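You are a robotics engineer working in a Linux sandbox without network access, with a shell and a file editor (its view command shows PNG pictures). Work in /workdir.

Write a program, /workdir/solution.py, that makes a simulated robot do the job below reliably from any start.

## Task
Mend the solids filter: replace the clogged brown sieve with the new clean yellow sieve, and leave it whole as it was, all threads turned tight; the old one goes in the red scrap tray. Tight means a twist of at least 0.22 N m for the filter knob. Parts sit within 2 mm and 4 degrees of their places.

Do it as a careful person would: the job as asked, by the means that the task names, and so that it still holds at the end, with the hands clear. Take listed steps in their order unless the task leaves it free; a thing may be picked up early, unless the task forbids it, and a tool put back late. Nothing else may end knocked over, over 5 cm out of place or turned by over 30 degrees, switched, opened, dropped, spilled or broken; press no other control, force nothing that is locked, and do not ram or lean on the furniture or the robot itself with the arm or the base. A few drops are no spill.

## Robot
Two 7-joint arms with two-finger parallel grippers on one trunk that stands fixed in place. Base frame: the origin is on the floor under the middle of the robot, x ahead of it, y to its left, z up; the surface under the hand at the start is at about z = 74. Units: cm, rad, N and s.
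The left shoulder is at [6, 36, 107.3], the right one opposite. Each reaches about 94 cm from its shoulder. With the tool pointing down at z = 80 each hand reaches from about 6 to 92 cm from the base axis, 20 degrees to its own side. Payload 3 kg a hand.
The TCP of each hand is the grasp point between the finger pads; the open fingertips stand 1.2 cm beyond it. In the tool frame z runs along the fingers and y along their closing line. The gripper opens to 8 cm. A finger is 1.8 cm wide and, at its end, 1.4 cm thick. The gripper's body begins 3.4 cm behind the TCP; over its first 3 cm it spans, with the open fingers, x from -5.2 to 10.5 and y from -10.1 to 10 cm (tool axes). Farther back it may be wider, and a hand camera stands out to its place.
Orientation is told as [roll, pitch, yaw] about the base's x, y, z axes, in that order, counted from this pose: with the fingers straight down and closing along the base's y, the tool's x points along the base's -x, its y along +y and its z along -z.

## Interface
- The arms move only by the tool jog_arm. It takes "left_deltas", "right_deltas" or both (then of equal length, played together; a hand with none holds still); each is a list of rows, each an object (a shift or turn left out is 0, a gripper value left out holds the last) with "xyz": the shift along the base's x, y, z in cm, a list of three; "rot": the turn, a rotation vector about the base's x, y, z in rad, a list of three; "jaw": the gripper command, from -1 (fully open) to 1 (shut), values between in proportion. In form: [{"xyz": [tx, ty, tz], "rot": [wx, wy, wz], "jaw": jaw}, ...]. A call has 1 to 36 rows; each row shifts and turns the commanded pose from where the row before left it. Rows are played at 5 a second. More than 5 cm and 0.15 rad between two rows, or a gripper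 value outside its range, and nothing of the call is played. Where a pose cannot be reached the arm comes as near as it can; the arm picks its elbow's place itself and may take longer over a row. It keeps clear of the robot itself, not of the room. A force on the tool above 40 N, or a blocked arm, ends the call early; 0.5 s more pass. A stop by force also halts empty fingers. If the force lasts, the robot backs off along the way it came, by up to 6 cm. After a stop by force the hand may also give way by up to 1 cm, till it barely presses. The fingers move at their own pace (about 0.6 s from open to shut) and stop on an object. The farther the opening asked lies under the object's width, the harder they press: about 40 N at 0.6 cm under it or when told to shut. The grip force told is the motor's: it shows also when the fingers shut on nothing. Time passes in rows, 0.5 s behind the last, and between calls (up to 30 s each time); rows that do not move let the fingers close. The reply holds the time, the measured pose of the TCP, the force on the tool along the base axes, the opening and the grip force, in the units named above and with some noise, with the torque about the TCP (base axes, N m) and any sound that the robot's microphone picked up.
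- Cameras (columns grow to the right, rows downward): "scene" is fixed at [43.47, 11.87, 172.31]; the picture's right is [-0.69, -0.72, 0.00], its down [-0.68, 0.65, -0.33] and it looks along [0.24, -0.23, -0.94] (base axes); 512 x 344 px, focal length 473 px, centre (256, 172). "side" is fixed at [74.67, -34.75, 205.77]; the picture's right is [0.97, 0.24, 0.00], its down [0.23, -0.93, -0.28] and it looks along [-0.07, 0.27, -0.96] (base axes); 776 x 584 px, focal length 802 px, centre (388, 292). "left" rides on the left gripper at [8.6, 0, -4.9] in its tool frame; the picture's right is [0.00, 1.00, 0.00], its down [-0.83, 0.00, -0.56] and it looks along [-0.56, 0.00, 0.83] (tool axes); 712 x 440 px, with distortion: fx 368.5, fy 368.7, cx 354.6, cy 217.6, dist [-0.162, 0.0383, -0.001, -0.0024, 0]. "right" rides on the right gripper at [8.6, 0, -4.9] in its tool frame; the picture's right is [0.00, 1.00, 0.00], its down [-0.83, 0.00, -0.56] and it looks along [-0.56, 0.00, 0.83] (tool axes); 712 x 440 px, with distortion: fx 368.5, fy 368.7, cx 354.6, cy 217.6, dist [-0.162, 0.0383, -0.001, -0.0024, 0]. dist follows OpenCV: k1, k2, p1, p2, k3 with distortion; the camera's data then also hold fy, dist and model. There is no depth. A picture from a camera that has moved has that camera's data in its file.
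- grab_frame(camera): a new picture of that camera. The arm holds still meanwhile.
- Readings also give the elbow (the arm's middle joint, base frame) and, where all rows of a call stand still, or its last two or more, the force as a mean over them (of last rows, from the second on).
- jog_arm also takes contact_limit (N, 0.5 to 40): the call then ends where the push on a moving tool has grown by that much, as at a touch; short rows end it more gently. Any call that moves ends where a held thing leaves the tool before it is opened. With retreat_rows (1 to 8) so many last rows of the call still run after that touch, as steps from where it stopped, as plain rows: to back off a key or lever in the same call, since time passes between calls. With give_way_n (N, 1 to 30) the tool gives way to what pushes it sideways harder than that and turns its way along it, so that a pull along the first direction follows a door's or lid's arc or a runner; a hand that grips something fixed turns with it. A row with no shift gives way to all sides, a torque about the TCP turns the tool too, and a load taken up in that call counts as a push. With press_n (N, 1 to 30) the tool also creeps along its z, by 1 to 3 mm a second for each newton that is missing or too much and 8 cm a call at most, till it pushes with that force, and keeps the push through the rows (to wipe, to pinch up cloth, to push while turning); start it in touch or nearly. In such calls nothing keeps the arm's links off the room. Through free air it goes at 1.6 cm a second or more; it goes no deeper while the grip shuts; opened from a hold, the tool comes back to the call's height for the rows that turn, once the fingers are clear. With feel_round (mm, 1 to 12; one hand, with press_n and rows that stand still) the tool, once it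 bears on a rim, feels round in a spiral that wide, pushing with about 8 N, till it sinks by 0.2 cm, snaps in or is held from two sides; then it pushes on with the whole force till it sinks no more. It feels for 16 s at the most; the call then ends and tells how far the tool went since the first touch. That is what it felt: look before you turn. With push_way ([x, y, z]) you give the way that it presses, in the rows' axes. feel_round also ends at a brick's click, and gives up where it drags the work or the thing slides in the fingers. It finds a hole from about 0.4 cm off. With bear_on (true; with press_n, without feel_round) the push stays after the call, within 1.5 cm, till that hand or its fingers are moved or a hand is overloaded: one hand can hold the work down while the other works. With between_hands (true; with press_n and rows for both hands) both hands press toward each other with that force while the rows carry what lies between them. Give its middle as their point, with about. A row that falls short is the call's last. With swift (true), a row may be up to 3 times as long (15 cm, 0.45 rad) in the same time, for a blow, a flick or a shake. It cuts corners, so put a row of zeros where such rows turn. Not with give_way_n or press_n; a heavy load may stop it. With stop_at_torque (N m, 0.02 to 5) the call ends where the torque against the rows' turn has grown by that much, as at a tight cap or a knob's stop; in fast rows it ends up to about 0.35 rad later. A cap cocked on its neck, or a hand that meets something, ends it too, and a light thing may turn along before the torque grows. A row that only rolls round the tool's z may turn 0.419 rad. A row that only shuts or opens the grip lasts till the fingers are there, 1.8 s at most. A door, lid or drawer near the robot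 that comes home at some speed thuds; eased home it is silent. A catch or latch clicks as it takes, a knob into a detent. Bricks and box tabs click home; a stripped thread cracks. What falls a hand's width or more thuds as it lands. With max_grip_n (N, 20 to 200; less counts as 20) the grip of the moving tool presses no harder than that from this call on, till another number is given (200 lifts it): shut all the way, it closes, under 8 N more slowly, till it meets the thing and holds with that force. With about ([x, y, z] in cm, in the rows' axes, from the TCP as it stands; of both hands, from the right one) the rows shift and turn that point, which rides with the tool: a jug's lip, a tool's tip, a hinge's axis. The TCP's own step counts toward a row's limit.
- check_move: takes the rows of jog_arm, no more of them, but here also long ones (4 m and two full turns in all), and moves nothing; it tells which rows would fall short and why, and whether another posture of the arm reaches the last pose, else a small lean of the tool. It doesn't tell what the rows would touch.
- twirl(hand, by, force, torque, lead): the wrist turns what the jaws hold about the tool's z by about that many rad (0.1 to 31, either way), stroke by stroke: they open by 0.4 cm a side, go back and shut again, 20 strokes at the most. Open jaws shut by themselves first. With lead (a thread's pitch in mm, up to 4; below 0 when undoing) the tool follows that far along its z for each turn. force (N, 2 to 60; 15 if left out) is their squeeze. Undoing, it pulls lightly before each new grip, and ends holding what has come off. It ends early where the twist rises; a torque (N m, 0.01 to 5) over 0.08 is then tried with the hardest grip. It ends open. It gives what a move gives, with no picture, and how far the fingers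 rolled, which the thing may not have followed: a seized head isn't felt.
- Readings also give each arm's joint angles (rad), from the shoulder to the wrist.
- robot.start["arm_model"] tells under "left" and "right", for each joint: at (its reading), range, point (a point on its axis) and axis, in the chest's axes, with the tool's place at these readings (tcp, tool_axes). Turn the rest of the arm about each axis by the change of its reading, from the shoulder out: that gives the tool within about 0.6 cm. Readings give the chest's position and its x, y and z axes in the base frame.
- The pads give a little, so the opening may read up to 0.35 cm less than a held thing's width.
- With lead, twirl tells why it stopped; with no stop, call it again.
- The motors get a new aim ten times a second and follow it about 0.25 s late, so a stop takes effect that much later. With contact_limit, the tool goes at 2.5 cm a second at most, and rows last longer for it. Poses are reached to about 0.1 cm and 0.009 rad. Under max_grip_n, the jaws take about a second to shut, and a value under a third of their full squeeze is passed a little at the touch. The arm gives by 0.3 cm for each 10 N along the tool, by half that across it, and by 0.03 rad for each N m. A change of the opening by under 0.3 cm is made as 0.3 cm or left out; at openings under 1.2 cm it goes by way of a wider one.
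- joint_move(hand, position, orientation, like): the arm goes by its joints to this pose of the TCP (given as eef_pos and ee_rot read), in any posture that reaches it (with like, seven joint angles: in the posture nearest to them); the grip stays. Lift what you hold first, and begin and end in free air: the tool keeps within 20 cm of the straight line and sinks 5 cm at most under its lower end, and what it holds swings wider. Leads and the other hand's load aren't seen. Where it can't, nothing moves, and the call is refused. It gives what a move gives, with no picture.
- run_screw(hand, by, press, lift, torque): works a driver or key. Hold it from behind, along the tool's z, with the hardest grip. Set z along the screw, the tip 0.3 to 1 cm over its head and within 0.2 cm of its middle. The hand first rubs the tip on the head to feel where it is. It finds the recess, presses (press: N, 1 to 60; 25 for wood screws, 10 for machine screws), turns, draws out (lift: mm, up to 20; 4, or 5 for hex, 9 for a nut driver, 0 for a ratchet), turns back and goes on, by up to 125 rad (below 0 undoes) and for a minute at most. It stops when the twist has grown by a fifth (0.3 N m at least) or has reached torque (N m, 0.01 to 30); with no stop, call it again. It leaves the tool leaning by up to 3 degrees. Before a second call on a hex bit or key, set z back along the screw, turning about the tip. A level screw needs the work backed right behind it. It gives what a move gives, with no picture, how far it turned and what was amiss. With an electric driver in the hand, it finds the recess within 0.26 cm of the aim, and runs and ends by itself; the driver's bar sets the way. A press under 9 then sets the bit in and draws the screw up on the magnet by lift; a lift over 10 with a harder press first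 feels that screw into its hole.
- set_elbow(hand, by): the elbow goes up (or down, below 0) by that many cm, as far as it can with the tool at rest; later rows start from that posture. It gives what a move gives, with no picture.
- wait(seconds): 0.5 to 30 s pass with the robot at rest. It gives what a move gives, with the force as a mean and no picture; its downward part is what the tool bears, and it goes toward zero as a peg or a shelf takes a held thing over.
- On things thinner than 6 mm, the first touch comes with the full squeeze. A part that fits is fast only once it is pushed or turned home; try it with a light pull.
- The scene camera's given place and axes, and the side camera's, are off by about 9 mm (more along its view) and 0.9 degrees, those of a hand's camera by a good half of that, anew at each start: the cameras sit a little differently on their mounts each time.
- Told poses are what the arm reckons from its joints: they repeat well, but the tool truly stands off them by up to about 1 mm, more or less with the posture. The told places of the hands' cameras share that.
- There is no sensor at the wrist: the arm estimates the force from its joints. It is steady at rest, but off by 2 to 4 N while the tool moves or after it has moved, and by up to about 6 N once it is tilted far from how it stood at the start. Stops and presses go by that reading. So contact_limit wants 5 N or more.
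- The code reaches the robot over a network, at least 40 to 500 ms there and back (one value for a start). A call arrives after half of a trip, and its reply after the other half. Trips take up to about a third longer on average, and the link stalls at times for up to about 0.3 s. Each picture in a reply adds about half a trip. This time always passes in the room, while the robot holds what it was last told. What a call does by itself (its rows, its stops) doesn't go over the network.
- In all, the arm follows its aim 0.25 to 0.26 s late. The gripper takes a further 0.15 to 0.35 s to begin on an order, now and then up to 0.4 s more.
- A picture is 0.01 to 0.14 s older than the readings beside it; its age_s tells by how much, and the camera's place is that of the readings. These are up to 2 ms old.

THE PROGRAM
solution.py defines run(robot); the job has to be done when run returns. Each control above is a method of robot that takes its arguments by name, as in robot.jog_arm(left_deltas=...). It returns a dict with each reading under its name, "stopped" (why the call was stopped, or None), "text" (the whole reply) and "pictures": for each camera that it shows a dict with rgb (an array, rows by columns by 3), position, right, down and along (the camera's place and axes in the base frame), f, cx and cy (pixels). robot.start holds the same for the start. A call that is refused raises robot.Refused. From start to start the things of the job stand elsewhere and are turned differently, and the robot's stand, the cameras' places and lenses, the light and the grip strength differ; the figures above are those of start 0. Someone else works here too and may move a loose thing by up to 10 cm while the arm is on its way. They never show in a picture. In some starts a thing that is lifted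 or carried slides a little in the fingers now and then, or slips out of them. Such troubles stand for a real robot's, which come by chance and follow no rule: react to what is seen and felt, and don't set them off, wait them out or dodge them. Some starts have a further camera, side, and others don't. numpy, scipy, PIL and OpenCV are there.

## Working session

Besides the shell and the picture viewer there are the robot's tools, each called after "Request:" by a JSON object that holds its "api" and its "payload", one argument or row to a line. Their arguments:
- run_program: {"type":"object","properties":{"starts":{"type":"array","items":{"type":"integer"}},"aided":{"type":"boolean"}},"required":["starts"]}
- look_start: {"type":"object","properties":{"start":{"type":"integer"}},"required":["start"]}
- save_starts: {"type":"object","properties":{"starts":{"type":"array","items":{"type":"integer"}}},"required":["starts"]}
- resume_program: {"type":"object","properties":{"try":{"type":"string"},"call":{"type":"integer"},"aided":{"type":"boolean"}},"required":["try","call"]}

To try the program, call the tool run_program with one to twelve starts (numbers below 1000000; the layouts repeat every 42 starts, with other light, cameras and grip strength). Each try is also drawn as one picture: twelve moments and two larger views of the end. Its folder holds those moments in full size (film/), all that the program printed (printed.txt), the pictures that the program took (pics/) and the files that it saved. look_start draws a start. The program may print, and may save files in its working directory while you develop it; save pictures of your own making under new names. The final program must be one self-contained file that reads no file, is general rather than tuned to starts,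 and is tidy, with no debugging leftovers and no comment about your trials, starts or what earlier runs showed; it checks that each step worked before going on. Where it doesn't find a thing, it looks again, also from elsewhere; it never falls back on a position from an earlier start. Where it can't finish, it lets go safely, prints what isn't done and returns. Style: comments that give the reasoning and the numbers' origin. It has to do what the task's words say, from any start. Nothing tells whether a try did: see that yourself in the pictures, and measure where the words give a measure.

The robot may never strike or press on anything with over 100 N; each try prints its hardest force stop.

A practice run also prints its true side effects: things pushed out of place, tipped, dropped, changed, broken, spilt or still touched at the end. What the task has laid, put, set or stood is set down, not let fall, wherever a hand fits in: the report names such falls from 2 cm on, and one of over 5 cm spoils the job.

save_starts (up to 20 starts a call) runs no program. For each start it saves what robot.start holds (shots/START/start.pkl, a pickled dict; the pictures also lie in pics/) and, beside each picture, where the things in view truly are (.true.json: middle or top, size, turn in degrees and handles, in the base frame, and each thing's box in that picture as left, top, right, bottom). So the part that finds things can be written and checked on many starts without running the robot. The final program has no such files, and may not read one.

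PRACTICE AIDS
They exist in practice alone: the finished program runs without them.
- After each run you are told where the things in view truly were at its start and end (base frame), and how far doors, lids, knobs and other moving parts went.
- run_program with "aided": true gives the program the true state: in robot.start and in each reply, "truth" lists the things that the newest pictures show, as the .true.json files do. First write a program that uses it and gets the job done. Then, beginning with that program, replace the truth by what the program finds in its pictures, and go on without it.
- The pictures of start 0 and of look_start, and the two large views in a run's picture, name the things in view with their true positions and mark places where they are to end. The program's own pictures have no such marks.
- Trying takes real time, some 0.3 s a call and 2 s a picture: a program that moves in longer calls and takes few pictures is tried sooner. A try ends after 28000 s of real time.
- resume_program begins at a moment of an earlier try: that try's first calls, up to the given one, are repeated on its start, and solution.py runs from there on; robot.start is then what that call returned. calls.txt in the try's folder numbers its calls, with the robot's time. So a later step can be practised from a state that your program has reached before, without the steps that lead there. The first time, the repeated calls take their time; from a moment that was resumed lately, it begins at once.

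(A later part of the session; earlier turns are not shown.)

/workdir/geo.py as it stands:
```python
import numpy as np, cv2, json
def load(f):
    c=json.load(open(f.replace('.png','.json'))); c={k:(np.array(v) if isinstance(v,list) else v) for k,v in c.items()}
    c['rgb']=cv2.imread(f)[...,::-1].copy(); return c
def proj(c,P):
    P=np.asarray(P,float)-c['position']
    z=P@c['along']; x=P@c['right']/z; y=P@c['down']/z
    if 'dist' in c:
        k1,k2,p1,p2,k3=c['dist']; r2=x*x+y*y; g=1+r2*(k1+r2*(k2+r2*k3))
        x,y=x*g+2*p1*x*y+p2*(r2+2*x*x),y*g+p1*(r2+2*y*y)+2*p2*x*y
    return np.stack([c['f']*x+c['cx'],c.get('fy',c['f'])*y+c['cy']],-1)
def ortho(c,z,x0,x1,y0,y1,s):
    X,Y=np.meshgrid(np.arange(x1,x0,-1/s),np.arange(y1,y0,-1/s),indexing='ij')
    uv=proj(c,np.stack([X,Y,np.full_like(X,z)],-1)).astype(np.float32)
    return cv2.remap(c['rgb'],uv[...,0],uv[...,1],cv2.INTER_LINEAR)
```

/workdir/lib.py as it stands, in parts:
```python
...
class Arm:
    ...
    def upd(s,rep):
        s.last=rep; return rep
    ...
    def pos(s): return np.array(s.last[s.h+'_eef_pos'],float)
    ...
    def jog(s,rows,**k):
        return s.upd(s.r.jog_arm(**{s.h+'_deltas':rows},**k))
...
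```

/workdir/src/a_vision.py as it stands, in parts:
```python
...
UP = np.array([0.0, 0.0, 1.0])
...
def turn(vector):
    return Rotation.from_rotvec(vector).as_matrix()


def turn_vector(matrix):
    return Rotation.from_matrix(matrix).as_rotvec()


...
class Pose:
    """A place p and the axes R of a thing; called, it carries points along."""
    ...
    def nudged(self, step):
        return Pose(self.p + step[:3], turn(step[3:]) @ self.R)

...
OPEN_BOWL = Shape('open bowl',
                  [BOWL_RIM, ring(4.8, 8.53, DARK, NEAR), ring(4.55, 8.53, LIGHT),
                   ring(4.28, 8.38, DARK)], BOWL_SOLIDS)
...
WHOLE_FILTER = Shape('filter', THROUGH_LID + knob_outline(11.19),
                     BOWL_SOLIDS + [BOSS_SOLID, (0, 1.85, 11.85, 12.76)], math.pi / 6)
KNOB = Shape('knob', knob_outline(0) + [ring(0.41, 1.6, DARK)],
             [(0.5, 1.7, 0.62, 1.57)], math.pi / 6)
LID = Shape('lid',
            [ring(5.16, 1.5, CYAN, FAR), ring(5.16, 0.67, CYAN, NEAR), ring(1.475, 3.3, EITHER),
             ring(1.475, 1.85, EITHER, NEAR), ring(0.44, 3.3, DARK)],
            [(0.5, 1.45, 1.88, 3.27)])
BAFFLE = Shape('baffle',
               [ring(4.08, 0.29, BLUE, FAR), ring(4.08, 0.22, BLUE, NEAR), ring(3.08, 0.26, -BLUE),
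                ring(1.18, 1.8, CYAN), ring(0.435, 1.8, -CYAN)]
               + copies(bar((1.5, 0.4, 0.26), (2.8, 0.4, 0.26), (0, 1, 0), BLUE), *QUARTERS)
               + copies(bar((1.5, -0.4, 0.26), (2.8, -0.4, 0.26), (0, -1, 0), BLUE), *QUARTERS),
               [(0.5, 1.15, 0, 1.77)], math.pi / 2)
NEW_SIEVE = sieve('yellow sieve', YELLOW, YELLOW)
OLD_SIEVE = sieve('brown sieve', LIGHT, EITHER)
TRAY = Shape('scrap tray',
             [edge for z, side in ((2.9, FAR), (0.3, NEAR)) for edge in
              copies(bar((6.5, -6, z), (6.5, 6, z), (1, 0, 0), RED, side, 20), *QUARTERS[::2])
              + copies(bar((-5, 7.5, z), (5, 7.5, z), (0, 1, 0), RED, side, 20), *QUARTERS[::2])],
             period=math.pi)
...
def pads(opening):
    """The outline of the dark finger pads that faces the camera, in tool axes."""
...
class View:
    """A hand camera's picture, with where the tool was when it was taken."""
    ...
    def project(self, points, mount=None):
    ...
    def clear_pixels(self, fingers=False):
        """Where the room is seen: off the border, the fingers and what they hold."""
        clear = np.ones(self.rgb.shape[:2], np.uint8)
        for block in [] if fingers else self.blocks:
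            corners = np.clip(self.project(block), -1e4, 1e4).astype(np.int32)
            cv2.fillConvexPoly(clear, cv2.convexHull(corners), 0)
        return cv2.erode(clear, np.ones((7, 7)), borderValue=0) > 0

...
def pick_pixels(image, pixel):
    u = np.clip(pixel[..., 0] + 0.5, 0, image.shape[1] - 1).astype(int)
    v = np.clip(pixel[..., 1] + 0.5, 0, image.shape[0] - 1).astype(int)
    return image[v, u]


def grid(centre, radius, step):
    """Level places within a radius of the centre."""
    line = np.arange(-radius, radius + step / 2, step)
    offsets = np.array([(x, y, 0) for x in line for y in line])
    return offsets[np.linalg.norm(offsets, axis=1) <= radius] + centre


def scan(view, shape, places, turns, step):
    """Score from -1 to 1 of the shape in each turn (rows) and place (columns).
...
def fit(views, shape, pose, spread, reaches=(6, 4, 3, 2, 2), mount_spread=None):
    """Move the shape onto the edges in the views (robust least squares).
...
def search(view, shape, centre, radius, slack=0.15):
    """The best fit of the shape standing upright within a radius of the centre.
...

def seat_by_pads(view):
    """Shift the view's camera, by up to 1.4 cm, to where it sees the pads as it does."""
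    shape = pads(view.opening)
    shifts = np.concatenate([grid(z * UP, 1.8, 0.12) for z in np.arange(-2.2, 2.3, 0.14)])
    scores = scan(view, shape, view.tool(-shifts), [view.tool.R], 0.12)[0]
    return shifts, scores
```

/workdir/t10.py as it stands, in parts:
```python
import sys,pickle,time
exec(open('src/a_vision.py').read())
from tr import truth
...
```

```bash
cd /workdir && head -c 7000 runs/010_start2/printed.txt | cut -c1-420 | head -75
```

```text
{'stopped': None, 'text': 'every row is in reach', 'every row is in reach': '', 'truth': [{'name': 'clean yellow sieve', 'centre': [75.7, 30.2, 77.4], 'size': [8.0, 8.0, 4.8], 'yaw': -90.0, 'tilt': 0, 'foot_top_z': [75.0, 79.8]}, {'name': 'blue baffle', 'centre': [78.1, -1.5, 83.1], 'size': [8.2, 8.2, 1.8], 'yaw': -90.0, 'tilt': 0, 'foot_top_z': [82.2, 84.0]}, {'name': 'clear filter lid', 'centre': [78.1, -1.5, 84.5]
{'stopped': None, 'text': 'right hand would fall short: row 1 (row 1: the arm is stretched; short by 40.8 cm and 0.0 rad; no clear posture reaches the last pose from here)', 'right hand would fall short': 'row 1 (row 1: the arm is stretched; short by 40.8 cm and 0.0 rad; no clear posture reaches the last pose from here)', 'truth': [{'name': 'clean yellow sieve', 'centre': [75.7, 30.2, 77.4], 'size': [8.0, 8.0, 4.8], 
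{'stopped': None, 'text': 'every row is in reach', 'every row is in reach': '', 'truth': [{'name': 'clean yellow sieve', 'centre': [75.7, 30.2, 77.4], 'size': [8.0, 8.0, 4.8], 'yaw': -90.0, 'tilt': 0, 'foot_top_z': [75.0, 79.8]}, {'name': 'blue baffle', 'centre': [78.1, -1.5, 83.1], 'size': [8.2, 8.2, 1.8], 'yaw': -90.0, 'tilt': 0, 'foot_top_z': [82.2, 84.0]}, {'name': 'clear filter lid', 'centre': [78.1, -1.5, 84.5]
{'stopped': None, 'text': 'right hand would fall short: row 2, 3 (row 2: the arm is stretched; short by 35.6 cm and 0.0 rad; another posture of the arm reaches the last pose)', 'right hand would fall short': 'row 2, 3 (row 2: the arm is stretched; short by 35.6 cm and 0.0 rad; another posture of the arm reaches the last pose)', 'truth': [{'name': 'clean yellow sieve', 'centre': [75.7, 30.2, 77.4], 'size': [8.0, 8.0, 
parked t 2.1 pos [29.97, 31.93, 109.98] rot [-0.003, -0.004, -0.002] F [1.9, -0.9, 0.6] T [0.15, 0.09, -0.03] w 8.0 0.1 stop None
0 err [-0.06  0.   -0.04] [0.0, 0.0, 0.0] [-0.6, 0.2, -0.1]
   wait [-0.06 -0.01 -0.01] [0.0, 0.0, 0.0] [-0.7, 0.1, 0.4]
1 err [0.06 0.01 0.08] [0.0, -0.002, 0.0] [-1.1, 0.2, 1.0]
   wait [0.06 0.   0.05] [0.0, 0.0, 0.0] [-1.2, 0.1, 0.6]
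2 err [ 0.01 -0.05  0.  ] [0.0, -0.002, 0.0] [-0.5, -0.1, 0.7]
   wait [-0.01 -0.03 -0.03] [0.0, 0.0, 0.0] [-0.8, 0.0, 0.5]
3 err [-0.01 -0.03 -0.03] [0.0, 0.0, 0.0] [-0.9, -0.2, 0.6]
   wait [-0.01 -0.03 -0.03] [0.0, 0.0, 0.0] [-0.8, -0.1, 0.6]
down .5 [ 0.07  0.04 -0.48] [0.0, 0.0, 0.0] [-0.9, -0.7, 0.9]
   wait [ 0.06  0.04 -0.47] [0.0, 0.0, 0.0] [-0.9, -0.7, 0.9]
tiny 0.03 [ 0.06  0.04 -0.48] [0.0, 0.0, 0.0]
tiny 0.03 [ 0.06  0.04 -0.48] [0.0, 0.0, 0.0]
tiny 0.03 [ 0.09  0.12 -0.47] [0.0, 0.0, 0.0]
tiny -0.03 [ 0.1   0.11 -0.46] [0.0, 0.0, 0.0]
tiny -0.03 [ 0.05  0.01 -0.44] [0.0, -0.002, 0.0]
tiny -0.03 [ 0.05  0.02 -0.45] [0.0, 0.0, 0.0]
0 err [ 0.06 -0.08  0.14] [0.0, 0.0, 0.0] [-0.2, 0.2, 0.0]
   wait [ 0.05 -0.07  0.15] [0.0, 0.0, 0.0] [-0.4, -0.1, 0.2]
1 err [-0.01  0.03 -0.05] [0.0, 0.0, 0.0] [-0.1, -0.2, 0.6]
   wait [ 0.    0.02 -0.06] [0.0, 0.0, 0.0] [-0.1, -0.2, 0.6]
2 err [0.   0.02 0.07] [0.0, -0.002, 0.0] [
```

```bash
cd /workdir && sed -n 24,66p runs/010_start2/printed.txt | cut -c1-200; cat runs/010_start2/calls.txt | head -20
```

```text
1 err [-0.01  0.03 -0.05] [0.0, 0.0, 0.0] [-0.1, -0.2, 0.6]
   wait [ 0.    0.02 -0.06] [0.0, 0.0, 0.0] [-0.1, -0.2, 0.6]
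2 err [0.   0.02 0.07] [0.0, -0.002, 0.0] [-0.4, 0.2, -0.1]
   wait [0.   0.02 0.05] [0.0, 0.0, 0.0] [-0.3, 0.2, -0.1]
3 err [ 0.    0.01 -0.06] [0.0, 0.0, 0.0] [0.0, 0.4, -0.1]
   wait [ 0.01  0.01 -0.04] [0.0, 0.0, 0.0] [0.0, 0.3, 0.0]
down .5 [ 0.    0.   -0.44] [0.0, 0.0, 0.0] [1.0, 0.7, 0.5]
   wait [ 0.    0.   -0.43] [0.0, 0.0, 0.0] [1.0, 0.7, 0.5]
tiny 0.03 [ 0.    0.   -0.43] [0.0, 0.0, 0.0]
tiny 0.03 [ 0.    0.   -0.43] [0.0, 0.0, 0.0]
tiny 0.03 [ 0.03  0.07 -0.46] [0.0, 0.0, 0.0]
tiny -0.03 [ 0.04  0.06 -0.43] [0.0, 0.0, 0.0]
tiny -0.03 [ 0.03 -0.01 -0.41] [0.0, -0.002, 0.0]
tiny -0.03 [ 0.02  0.01 -0.46] [0.0, 0.0, 0.0]
0 err [0.02 0.09 0.14] [0.0, 0.004, 0.0] [-0.8, -0.2, 0.3]
   wait [0.02 0.06 0.03] [-0.002, 0.004, 0.0] [-0.8, -0.2, -0.1]
1 err [-0.05  0.    0.03] [-0.002, 0.004, 0.0] [-0.5, -0.1, -0.1]
   wait [-0.05  0.    0.03] [-0.002, 0.004, 0.0] [-0.6, -0.1, 0.0]
2 err [0.03 0.03 0.02] [0.005, -0.003, 0.0] [-0.3, -0.2, 0.0]
   wait [ 0.02  0.03 -0.01] [0.005, -0.003, 0.0] [-0.4, -0.3, -0.2]
3 err [0.04 0.05 0.  ] [-0.002, 0.004, 0.0] [0.2, -0.4, -0.6]
   wait [0.03 0.04 0.  ] [-0.002, 0.004, 0.0] [0.2, -0.5, -0.6]
down .5 [-0.02 -0.11 -0.51] [-0.002, 0.004, 0.0] [0.2, 0.6, -0.2]
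   wait [-0.01 -0.11 -0.5 ] [-0.002, 0.004, 0.0] [0.3, 0.7, -0.3]
tiny 0.03 [-0.01 -0.11 -0.5 ] [-0.002, 0.004, 0.0]
tiny 0.03 [ 0.07 -0.05 -0.51] [-0.002, 0.004, 0.0]
tiny 0.03 [ 0.07 -0.05 -0.5 ] [-0.002, 0.004, 0.0]
tiny -0.03 [ 0.07 -0.05 -0.5 ] [-0.002, 0.004, 0.0]
tiny -0.03 [ 0.07 -0.05 -0.5 ] [-0.002, 0.004, 0.0]
tiny -0.03 [-0.01 -0.11 -0.49] [-0.002, 0.004, 0.0]
clock: 65.8
left_eef_pos: [29.98, 31.99, 110.04]
left_ee_rot: [0.0, 0.0, -0.002]
left_ft_force: [0.6, -0.5, -0.2]
left_wrist_torque: [0.08, 0.08, 0.12]
left_grip_width: 8.0
left_grasp_force: 0.0
left_joint angles: [0.208, -1.07, -0.033, 2.826, -0.03, 1.386, 0.197]
left_elbow: [-17.21, 41.18, 129.7]
right_eef_pos: [84.05, -20.02, 99.19]
right_ee_rot: [-0.002, -0.004, 0.0]
right_ft_force: [-0.1, 0.7, 0.7]
right_wrist_torque: [0.1, -0.09, 0.17]
1 0.1 s check_move
2 0.2 s check_move
3 0.3 s check_move
4 0.3 s check_move
5 2.1 s jog_arm
6 4.4 s jog_arm
7 5.8 s jog_arm
8 6.8 s wait
9 7.6 s jog_arm
10 8.7 s wait
11 9.4 s jog_arm
12 10.5 s wait
13 11.3 s jog_arm
14 12.4 s wait
15 13.2 s jog_arm
16 14.7 s jog_arm
17 18.3 s wait
18 19.1 s jog_arm
19 19.9 s jog_arm
20 20.7 s jog_arm
```

```bash
cd /workdir && cat > body.py <<'E'
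def run(robot):
    R=Arm(robot,'right'); L=Arm(robot,'left')
    cmd=R.pos.copy(); cR=R.rot
    def to(t,rpy,step=4.5):
        nonlocal cmd,cR
        t=np.array(t,float); d=t-cmd; w=(Rot.from_euler('xyz',rpy)*cR.inv()).as_rotvec(); n=max(1,math.ceil(np.linalg.norm(d)/step),math.ceil(np.linalg.norm(w)/.14))
        R.jog([{'xyz':(d/n).tolist(),'rot':(w/n).tolist()}]*n); cmd=t; cR=Rot.from_euler('xyz',rpy)
    def sh(tag):
        print(tag,(R.pos-cmd).round(2),(R.rot*cR.inv()).as_rotvec().round(3),R.last['right_ft_force'])
    for tgt,rpy in (([78.1,-1.5,91],[0,0,0]),([63,3,91],[0,0,0]),([60,-10,80],[0,0,0]),([78,-1.5,92],[0,.58,3.1])):
        to([tgt[0],tgt[1],95],rpy); sh('travel'); to(tgt,rpy); sh('down')
        for up in (.3,.6,.3,1):
            R.jog([{'xyz':[0,0,up]},{'xyz':[0,0,-up]}]); sh(f'bob {up}')
        for d in (.03,.03,-.03,-.03):
            R.jog([{'xyz':[d,d,.4]},{'xyz':[0,0,-.4]}]); cmd=cmd+[d,d,0]; sh(f'tiny {d}')
        R.upd(robot.wait(seconds=.5)); sh('wait')
        R.jog([{'xyz':[0,0,-.1]}]*5,contact_limit=6); cmd=cmd-[0,0,.5]; sh('slow')
        R.jog([{'xyz':[0,0,-.25]}]*4,contact_limit=6); cmd=cmd-[0,0,1]; sh('.25')
        to([tgt[0],tgt[1],95],rpy); sh('up')
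E
cat lib.py body.py > solution.py
```

```text
(no output)
```

Request:
{"api": "run_program", "payload": {
  "starts": [2],
  "aided": true
}}

```text
start 2: the program ran to its end; ended at 67 s after 56 calls; force stops 0; side effects: none; picture: runs/011_start2/film.png
truly, at the start (base frame, cm): clean yellow sieve middle [75.7, 30.2, 77.4], turned -90.0 degrees; blue baffle middle [78.1, -1.5, 83.1], turned -90.0 degrees; clear filter lid middle [78.1, -1.5, 84.5], turned -90.0 degrees; filter knob middle [78.1, -1.5, 87.0], turned -90.0 degrees; clogged brown sieve middle [78.1, -1.5, 79.8], turned -90.0 degrees; filter scrap top [75.6, -25.0, 75.4], turned -90.0 degrees; red scrap tray middle [75.6, -25.0, 76.5], turned -90.0 degrees; solids filter bowl middle [78.1, -1.5, 81.2], turned -90.0 degrees; work board middle [81.1, -1.5, 74.8], turned -90.0 degrees
truly, at the end (base frame, cm): clean yellow sieve middle [75.7, 30.2, 77.4], turned -90.0 degrees; blue baffle middle [78.1, -1.5, 83.1], turned -90.0 degrees; clear filter lid middle [78.1, -1.5, 84.5], turned -90.0 degrees; filter knob middle [78.1, -1.5, 87.0], turned -90.0 degrees; clogged brown sieve middle [78.1, -1.5, 79.8], turned -90.0 degrees; filter scrap top [75.6, -25.0, 75.4], turned -90.0 degrees; solids filter bowl middle [78.1, -1.5, 81.2], turned -90.0 degrees; work board middle [81.1, -1.5, 74.8], turned -90.0 degrees; red scrap tray middle [75.6, -25.0, 76.5], turned -90.0 degrees; leaflet middle [108.1, -1.5, 87.3], turned -90.0 degrees
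04 -0.03  0.06] [0. 0. 0.] [0.1, 0.0, 0.0]
bob 0.3 [ 0.04 -0.04  0.06] [0. 0. 0.] [-0.2, -0.3, 0.0]
bob 0.6 [ 0.02 -0.02  0.02] [0. 0. 0.] [0.3, -0.1, 0.6]
bob 0.3 [ 0.02 -0.02  0.06] [0. 0. 0.] [0.3, 0.0, 0.2]
bob 1 [0.   0.   0.09] [ 0.002 -0.002  0.   ] [-0.2, 0.7, 0.4]
tiny 0.03 [0.02 0.02 0.08] [ 0.    -0.002  0.   ] [-0.3, 1.0, 0.6]
tiny 0.03 [0.04 0.01 0.09] [ 0.    -0.002  0.   ] [-0.5, 0.5, 0.2]
tiny -0.03 [ 0.   -0.01  0.  ] [0. 0. 0.] [-0.1, 0.4, 0.4]
tiny -0.03 [ 0.04 -0.01  0.01] [0. 0. 0.] [0.8, 0.2, 0.5]
wait [ 0.04 -0.01  0.02] [0. 0. 0.] [0.8, 0.2, 0.3]
slow [ 0.04 -0.01  0.04] [0. 0. 0.] [1.2, 0.2, 1.1]
.25 [ 0.03 -0.02  0.05] [0. 0. 0.] [1.2, 0.0, 1.0]
up [ 0.07 -0.05  0.04] [ 0.002 -0.002  0.   ] [0.4, 0.6, -0.2]
travel [-0.03  0.01  0.01] [ 0.003 -0.003  0.   ] [1.5, 1.6, 0.4]
down [-0.06  0.02  0.03] [0. 0. 0.] [-0.3, 1.4, -0.3]
bob 0.3 [ 0.03  0.04 -0.01] [0. 0. 0.] [0.0, 0.3, 0.1]
bob 0.6 [-0.02  0.   -0.01] [0. 0. 0.] [0.5, 0.3, 1.1]
bob 0.3 [ 0.   -0.02  0.07] [0. 0. 0.] [0.4, -0.1, 0.4]
bob 1 [0.01 0.   0.05] [0. 0. 0.] [0.3, 0.7, 1.4]
tiny 0.03 [-0.04 -0.03  0.07] [0. 0. 0.] [-0.1, 0.5, 1.3]
tiny 0.03 [ 0.   -0.03  0.04] [0. 0. 0.] [-0.5, 0.0, 0.6]
tiny -0.03 [ 0.04 -0.02  0.03] [0. 0. 0.] [-0.9, 0.0, 0.9]
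tiny -0.03 [ 0.07 -0.04  0.04] [0. 0. 0.] [-0.5, 0.6, 0.4]
wait [ 0.05 -0.03  0.04] [0. 0. 0.] [-0.6, 0.6, 0.4]
slow [ 0.06 -0.02  0.07] [0. 0. 0.] [-0.4, 0.4, 0.5]
.25 [ 0.03 -0.04  0.05] [0. 0. 0.] [-0.7, 1.0, 0.8]
up [-0.02  0.02  0.04] [ 0.    -0.002  0.   ] [0.0, -0.4, -0.1]
travel [-0.01 -0.01 -0.01] [-0.003  0.004 -0.002] [-2.4, -1.3, -3.1]
down [-0.06  0.04  0.01] [-0.002  0.003 -0.005] [-2.5, -1.3, -2.8]
bob 0.3 [-0.07  0.04  0.03] [-0.002  0.003 -0.005] [-2.1, -0.9, -2.5]
bob 0.6 [-0.07  0.05  0.01] [-0.002  0.003 -0.005] [-1.7, -0.9, -1.8]
bob 0.3 [-0.06  0.01  0.01] [-0.002  0.003 -0.005] [-1.1, -1.0, -1.9]
bob 1 [-0.07  0.04  0.01] [-0.002  0.003 -0.005] [-0.9, -1.4, -1.3]
tiny 0.03 [-0.11  0.02  0.01] [-0.002  0.003 -0.005] [-1.7, -0.5, -1.6]
tiny 0.03 [-0.06  0.03  0.05] [-0.002  0.003 -0.005] [-1.5, -0.1, -1.2]
tiny -0.03 [-0.06  0.   -0.02] [-0.002  0.003 -0.005] [-1.3, 0.0, -2.5]
tiny -0.03 [-0.04  0.04 -0.01] [-0.002  0.003 -0.005] [-1.3, 0.1, -1.6]
wait [-0.03  0.04  0.  ] [-0.002  0.003 -0.005] [-1.2, 0.0, -1.7]
slow [-0.03  0.06  0.03] [-0.002  0.003 -0.005] [-1.0, 0.0, -1.2]
.25 [-0.05  0.02 -0.02] [-0.002  0.003 -0.005] [-1.8, -1.5, -2.4]
up [-0.06 -0.05 -0.1 ] [-0.001  0.004 -0.005] [-3.0, -1.6, -2.3]
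```

```bash
cd /workdir && python3 - <<'E'
s=open('src/a_vision.py').read()
i=s.index('def seat_by_pads')
s=s[:i]+'''def mount_by_pads(view):
    """The camera's seat, shifted to where the finger pads look as they do in the view."""
    shifts = np.concatenate([grid(z * UP, 1.8, 0.12) for z in np.arange(-2.2, 2.3, 0.14)])
    scores = scan(view, pads(view.opening), view.tool(-shifts), [view.tool.R], 0.12)
    return Pose(view.mount.p + shifts[np.argmax(scores)], view.mount.R)


def is_bare(view, centre, radius):
    """Whether a patch of the table is in sight and free of edges."""
    pixel = view.project(grid(centre, radius, 0.08))
    seen = pick_pixels(view.clear_pixels(), pixel)
    smooth = cv2.GaussianBlur(view.rgb, (0, 0), 1.2)
    slope = np.hypot(*np.gradient(smooth, axis=(0, 1))).max(2)
    return seen.mean() > 0.5 and np.mean(pick_pixels(slope, pixel)[seen] > 3.5) < 0.01
'''
open('src/a_vision.py','w').write(s)
E
cat > t11.py <<'E'
import sys,json,glob,time
exec(open('src/a_vision.py').read())
from geo import load
np.set_printoptions(precision=3,suppress=True,linewidth=200)
MP=np.array([8.6,0,-4.9]); s_,c_=0.5625,0.8268
MR=Rotation.from_matrix(np.array([[0,1,0],[-c_,0,-s_],[-s_,0,c_]]).T).as_matrix()
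M0=Pose(MP+[.588,-.001,-.919],MR@turn([-.0038,.0133,.0008]))
def fview(f,w=7.99,mount=M0,off=np.array([-.155,-.11,.105])):
    c=load(f); R=Rotation.from_matrix(np.stack([c['right'],c['down'],c['along']],1)@MR.T).as_matrix()
    return View(c,Pose(c['position']-off-R@MP,R),w,mount)
L=json.load(open('runs/009_start0/log.json')); fs=sorted(glob.glob('runs/009_start0/pics/*_right.png'))[-len(L):]
def lv(i): return fview(fs[i],L[i]['w'])
def md(m): return np.r_[m.p-M0.p,turn_vector(m.R@M0.R.T)*100]
if __name__=='__main__':
  rng=np.random.default_rng(0)
  for name,shape,get in (('bowl',OPEN_BOWL,lambda:[lv(i) for i in range(6)]),('bowl lean only',OPEN_BOWL,lambda:[lv(5)]),('whole',WHOLE_FILTER,lambda:[fview(f'runs/007_start0/pics/{n:03d}_right.png') for n in (3,6,8,10,13)])):
    for k in range(5):
        V=get(); t0=time.time(); V[0].mount=M0.nudged(np.r_[rng.normal(0,.4,3),rng.normal(0,.009,3)]); m=mount_by_pads(V[0])
        for v in V: v.mount=m
        f=search(V[0],shape,np.array([68.3,-1.2,75]),2,.5)
        f=fit(V,shape,f.pose,(1,1,1,0,0,.2*bool(shape.period)),(12,9,6,4,3,2,2),(.3,.3,.3,.02,.02,.02))
        print(name,md(m),'->',md(V[0].mount),f.pose.p,round(f.support,2),round(time.time()-t0,1))
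  for i,shape,c in [(i,NEW_SIEVE,[58,18,74.94]) for i in (6,7,9,26,28,29)]+[(i,BAFFLE,[49,4,73.94]) for i in (10,11,12,13,28)]+[(i,LID,[49,-8,73.94]) for i in (14,15,16,17,28)]+[(i,KNOB,[49,-20,73.94]) for i in (18,19,20,21)]+[(i,TRAY,[63,-23,74.94]) for i in (23,24,25,29)]+[(i,OLD_SIEVE,[63,-23,75.34]) for i in (25,29)]+[(i,OPEN_BOWL,[68,-1,74.94]) for i in (0,1,2,3,4,5,22,28,29)]+[(i,s,[49,4,73.94]) for i in (10,) for s in (KNOB,LID,NEW_SIEVE,OLD_SIEVE)]+[(i,s,[49,-8,73.94]) for i in (14,) for s in (KNOB,BAFFLE,NEW_SIEVE,OLD_SIEVE)]+[(i,s,[58,18,74.94]) for i in (26,) for s in (KNOB,LID,BAFFLE,OLD_SIEVE)]:
    t0=time.time(); f=search(lv(i),shape,np.array(c,float),12,.5); print(i,shape.name,f.pose.p,round(f.pose.yaw,3),round(f.support,2),round(time.time()-t0,1))
E
export OMP_NUM_THREADS=1 OPENBLAS_NUM_THREADS=1; python3 t11.py
```

```text
bowl [ 0.05   0.067  0.016  0.094 -0.482  0.325] -> [-0.003 -0.032  0.001 -0.035  0.01  -0.258] [68.05  -1.5   74.939] 0.94 1.1
bowl [ 0.042 -0.101  0.039 -1.139 -0.561  0.037] -> [-0.003 -0.032  0.001 -0.037  0.01  -0.261] [68.05  -1.5   74.939] 0.95 1.0
bowl [ 0.03  -0.088 -0.038 -0.659 -0.49  -0.285] -> [-0.003 -0.032  0.001 -0.037  0.011 -0.261] [68.05  -1.5   74.939] 0.94 1.0
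bowl [ 0.045  0.177 -0.011  1.23  -0.599  0.316] -> [-0.003 -0.031  0.001 -0.034  0.01  -0.255] [68.05  -1.5   74.939] 0.94 1.0
bowl [ 0.001  0.038  0.023 -0.83  -0.412  0.198] -> [-0.003 -0.032  0.001 -0.036  0.01  -0.259] [68.05  -1.5   74.939] 0.94 1.1
bowl lean only [ 0.076  0.036 -0.024  0.487  0.193  0.32 ] -> [-0.007  0.009 -0.011  0.114  0.139 -0.032] [68.067 -1.491 74.963] 0.94 0.8
bowl lean only [ 0.098  0.308  0.074  1.344 -1.133  1.363] -> [ 0.005  0.044  0.007  0.258 -0.053  0.202] [68.055 -1.477 74.968] 0.94 0.8
bowl lean only [-0.062  0.193 -0.134 -0.283  1.312  1.764] -> [-0.019  0.03  -0.03   0.196  0.34   0.114] [68.082 -1.483 74.958] 0.94 0.9
bowl lean only [ 0.001 -0.074  0.043 -1.087 -0.004  0.591] -> [-0.005 -0.006 -0.008  0.05   0.108 -0.127] [68.065 -1.497 74.963] 0.94 0.8
bowl lean only [ 0.085  0.038  0.072  0.626 -1.066 -0.596] -> [ 0.004  0.001  0.006  0.083 -0.041 -0.084] [68.055 -1.494 74.967] 0.94 0.9
whole [ 0.065 -0.108 -0.104 -0.446  0.296 -0.233] -> [-0.009  0.008 -0.015  0.094  0.178  0.005] [68.063 -1.486 74.921] 0.91 1.1
whole [-0.087 -0.072  0.013 -1.983  0.047  0.615] -> [-0.009  0.009 -0.015  0.094  0.178  0.009] [68.063 -1.485 74.921] 0.91 1.1
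whole [ 0.042 -0.007  0.069 -1.188 -0.595  0.842] -> [-0.009  0.01  -0.015  0.099  0.175  0.017] [68.063 -1.486 74.921] 0.91 1.1
whole [ 0.14  -0.159 -0.025 -0.57  -0.34  -0.982] -> [-0.009  0.007 -0.015  0.09   0.173 -0.005] [68.063 -1.486 74.921] 0.91 1.1
whole [ 0.209  0.252 -0.008  1.165 -0.679  1.52 ] -> [-0.009  0.014 -0.015  0.114  0.174  0.048] [68.063 -1.486 74.921] 0.91 1.2
6 yellow sieve [61.644 12.655 74.937] 0.0 0.96 0.6
7 yellow sieve [61.641 12.655 74.94 ] 0.0 0.97 0.5
9 yellow sieve [61.656 12.677 74.956] 0.0 0.97 0.5
26 yellow sieve [61.656 12.642 74.863] 0.0 0.98 0.5
28 yellow sieve [61.67  12.685 74.864] 0.0 1.0 0.5
29 yellow sieve [61.617 12.697 74.85 ] 0.0 1.0 0.4
10 baffle [47.093  2.046 73.986] 0.103 0.88 0.7
11 baffle [47.124  2.063 73.992] 0.103 0.94 0.7
12 baffle [47.152  2.072 73.961] 0.101 0.84 0.7
13 baffle [47.088  2.054 73.972] 0.103 0.94 0.7
28 baffle [47.114  2.056 73.92 ] 0.102 0.99 0.6
14 lid [46.877 -9.942 74.   ] 0.0 0.94 0.6
15 lid [46.868 -9.963 74.018] 0.0 0.87 0.6
16 lid [46.866 -9.968 74.006] 0.0 0.93 0.6
17 lid [46.886 -9.953 73.985] 0.0 0.95 0.6
28 lid [ 46.852 -10.046  73.854] 0.0 0.94 0.5
18 knob [ 47.254 -21.896  73.835] 0.427 0.7 0.6
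19 knob [ 47.122 -21.889  74.053] 0.427 0.77 0.6
20 knob [ 47.176 -21.916  73.954] 0.411 0.75 0.6
21 knob [ 47.154 -21.916  73.994] 0.427 0.79 0.6
23 scrap tray [ 65.565 -25.124  74.984] 0.0 1.0 1.9
24 scrap tray [ 65.547 -24.96   74.977] 0.001 1.0 2.1
25 scrap tray [ 65.539 -24.952  74.965] 0.001 1.0 2.0
29 scrap tray [ 65.542 -25.1    74.941] 0.001 1.0 2.1
25 brown sieve [ 65.624 -25.065  75.293] 0.0 0.85 0.5
29 brown sieve [ 65.687 -25.009  75.386] 0.0 0.92 0.4
0 open bowl [68.052 -1.481 74.941] 0.0 0.96 0.6
1 open bowl [68.063 -1.511 74.917] 0.0 0.92 0.5
2 open bowl [68.073 -1.508 74.925] 0.0 0.82 0.6
3 open bowl [68.042 -1.51  74.948] 0.0 0.98 0.6
4 open bowl [68.053 -1.503 74.94 ] 0.0 0.96 0.6
5 open bowl [68.055 -1.492 74.967] 0.0 0.93 0.6
22 open bowl [68.048 -1.497 74.97 ] 0.0 0.92 0.6
28 open bowl [68.092 -1.48  74.932] 0.0 1.0 0.5
29 open bowl [68.071 -1.484 74.942] 0.0 0.77 0.6
10 knob [47.137  2.05  74.115] 0.271 0.18 0.6
10 lid [59.867  3.234 74.29 ] 0.0 0.17 0.6
10 yellow sieve [45.368  2.454 73.774] 0.0 0.08 0.6
10 brown sieve [60.064 -0.012 74.148] 0.0 0.18 0.6
14 knob [48.717 -9.971 73.718] 0.208 0.4 0.6
14 baffle [47.124  2.101 73.988] 0.1 0.89 0.7
14 yellow sieve [46.137  0.83  72.881] 0.0 0.33 0.6
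14 brown sieve [ 46.15  -10.133  74.016] 0.0 0.2 0.5
26 knob [63.527 14.248 74.249] 0.042 0.42 0.6
26 lid [60.622 14.686 74.919] 0.0 0.35 0.7
26 baffle [59.75  12.514 74.828] 1.139 0.26 0.8
26 brown sieve [61.655 12.638 74.906] 0.0 1.0 0.6
```

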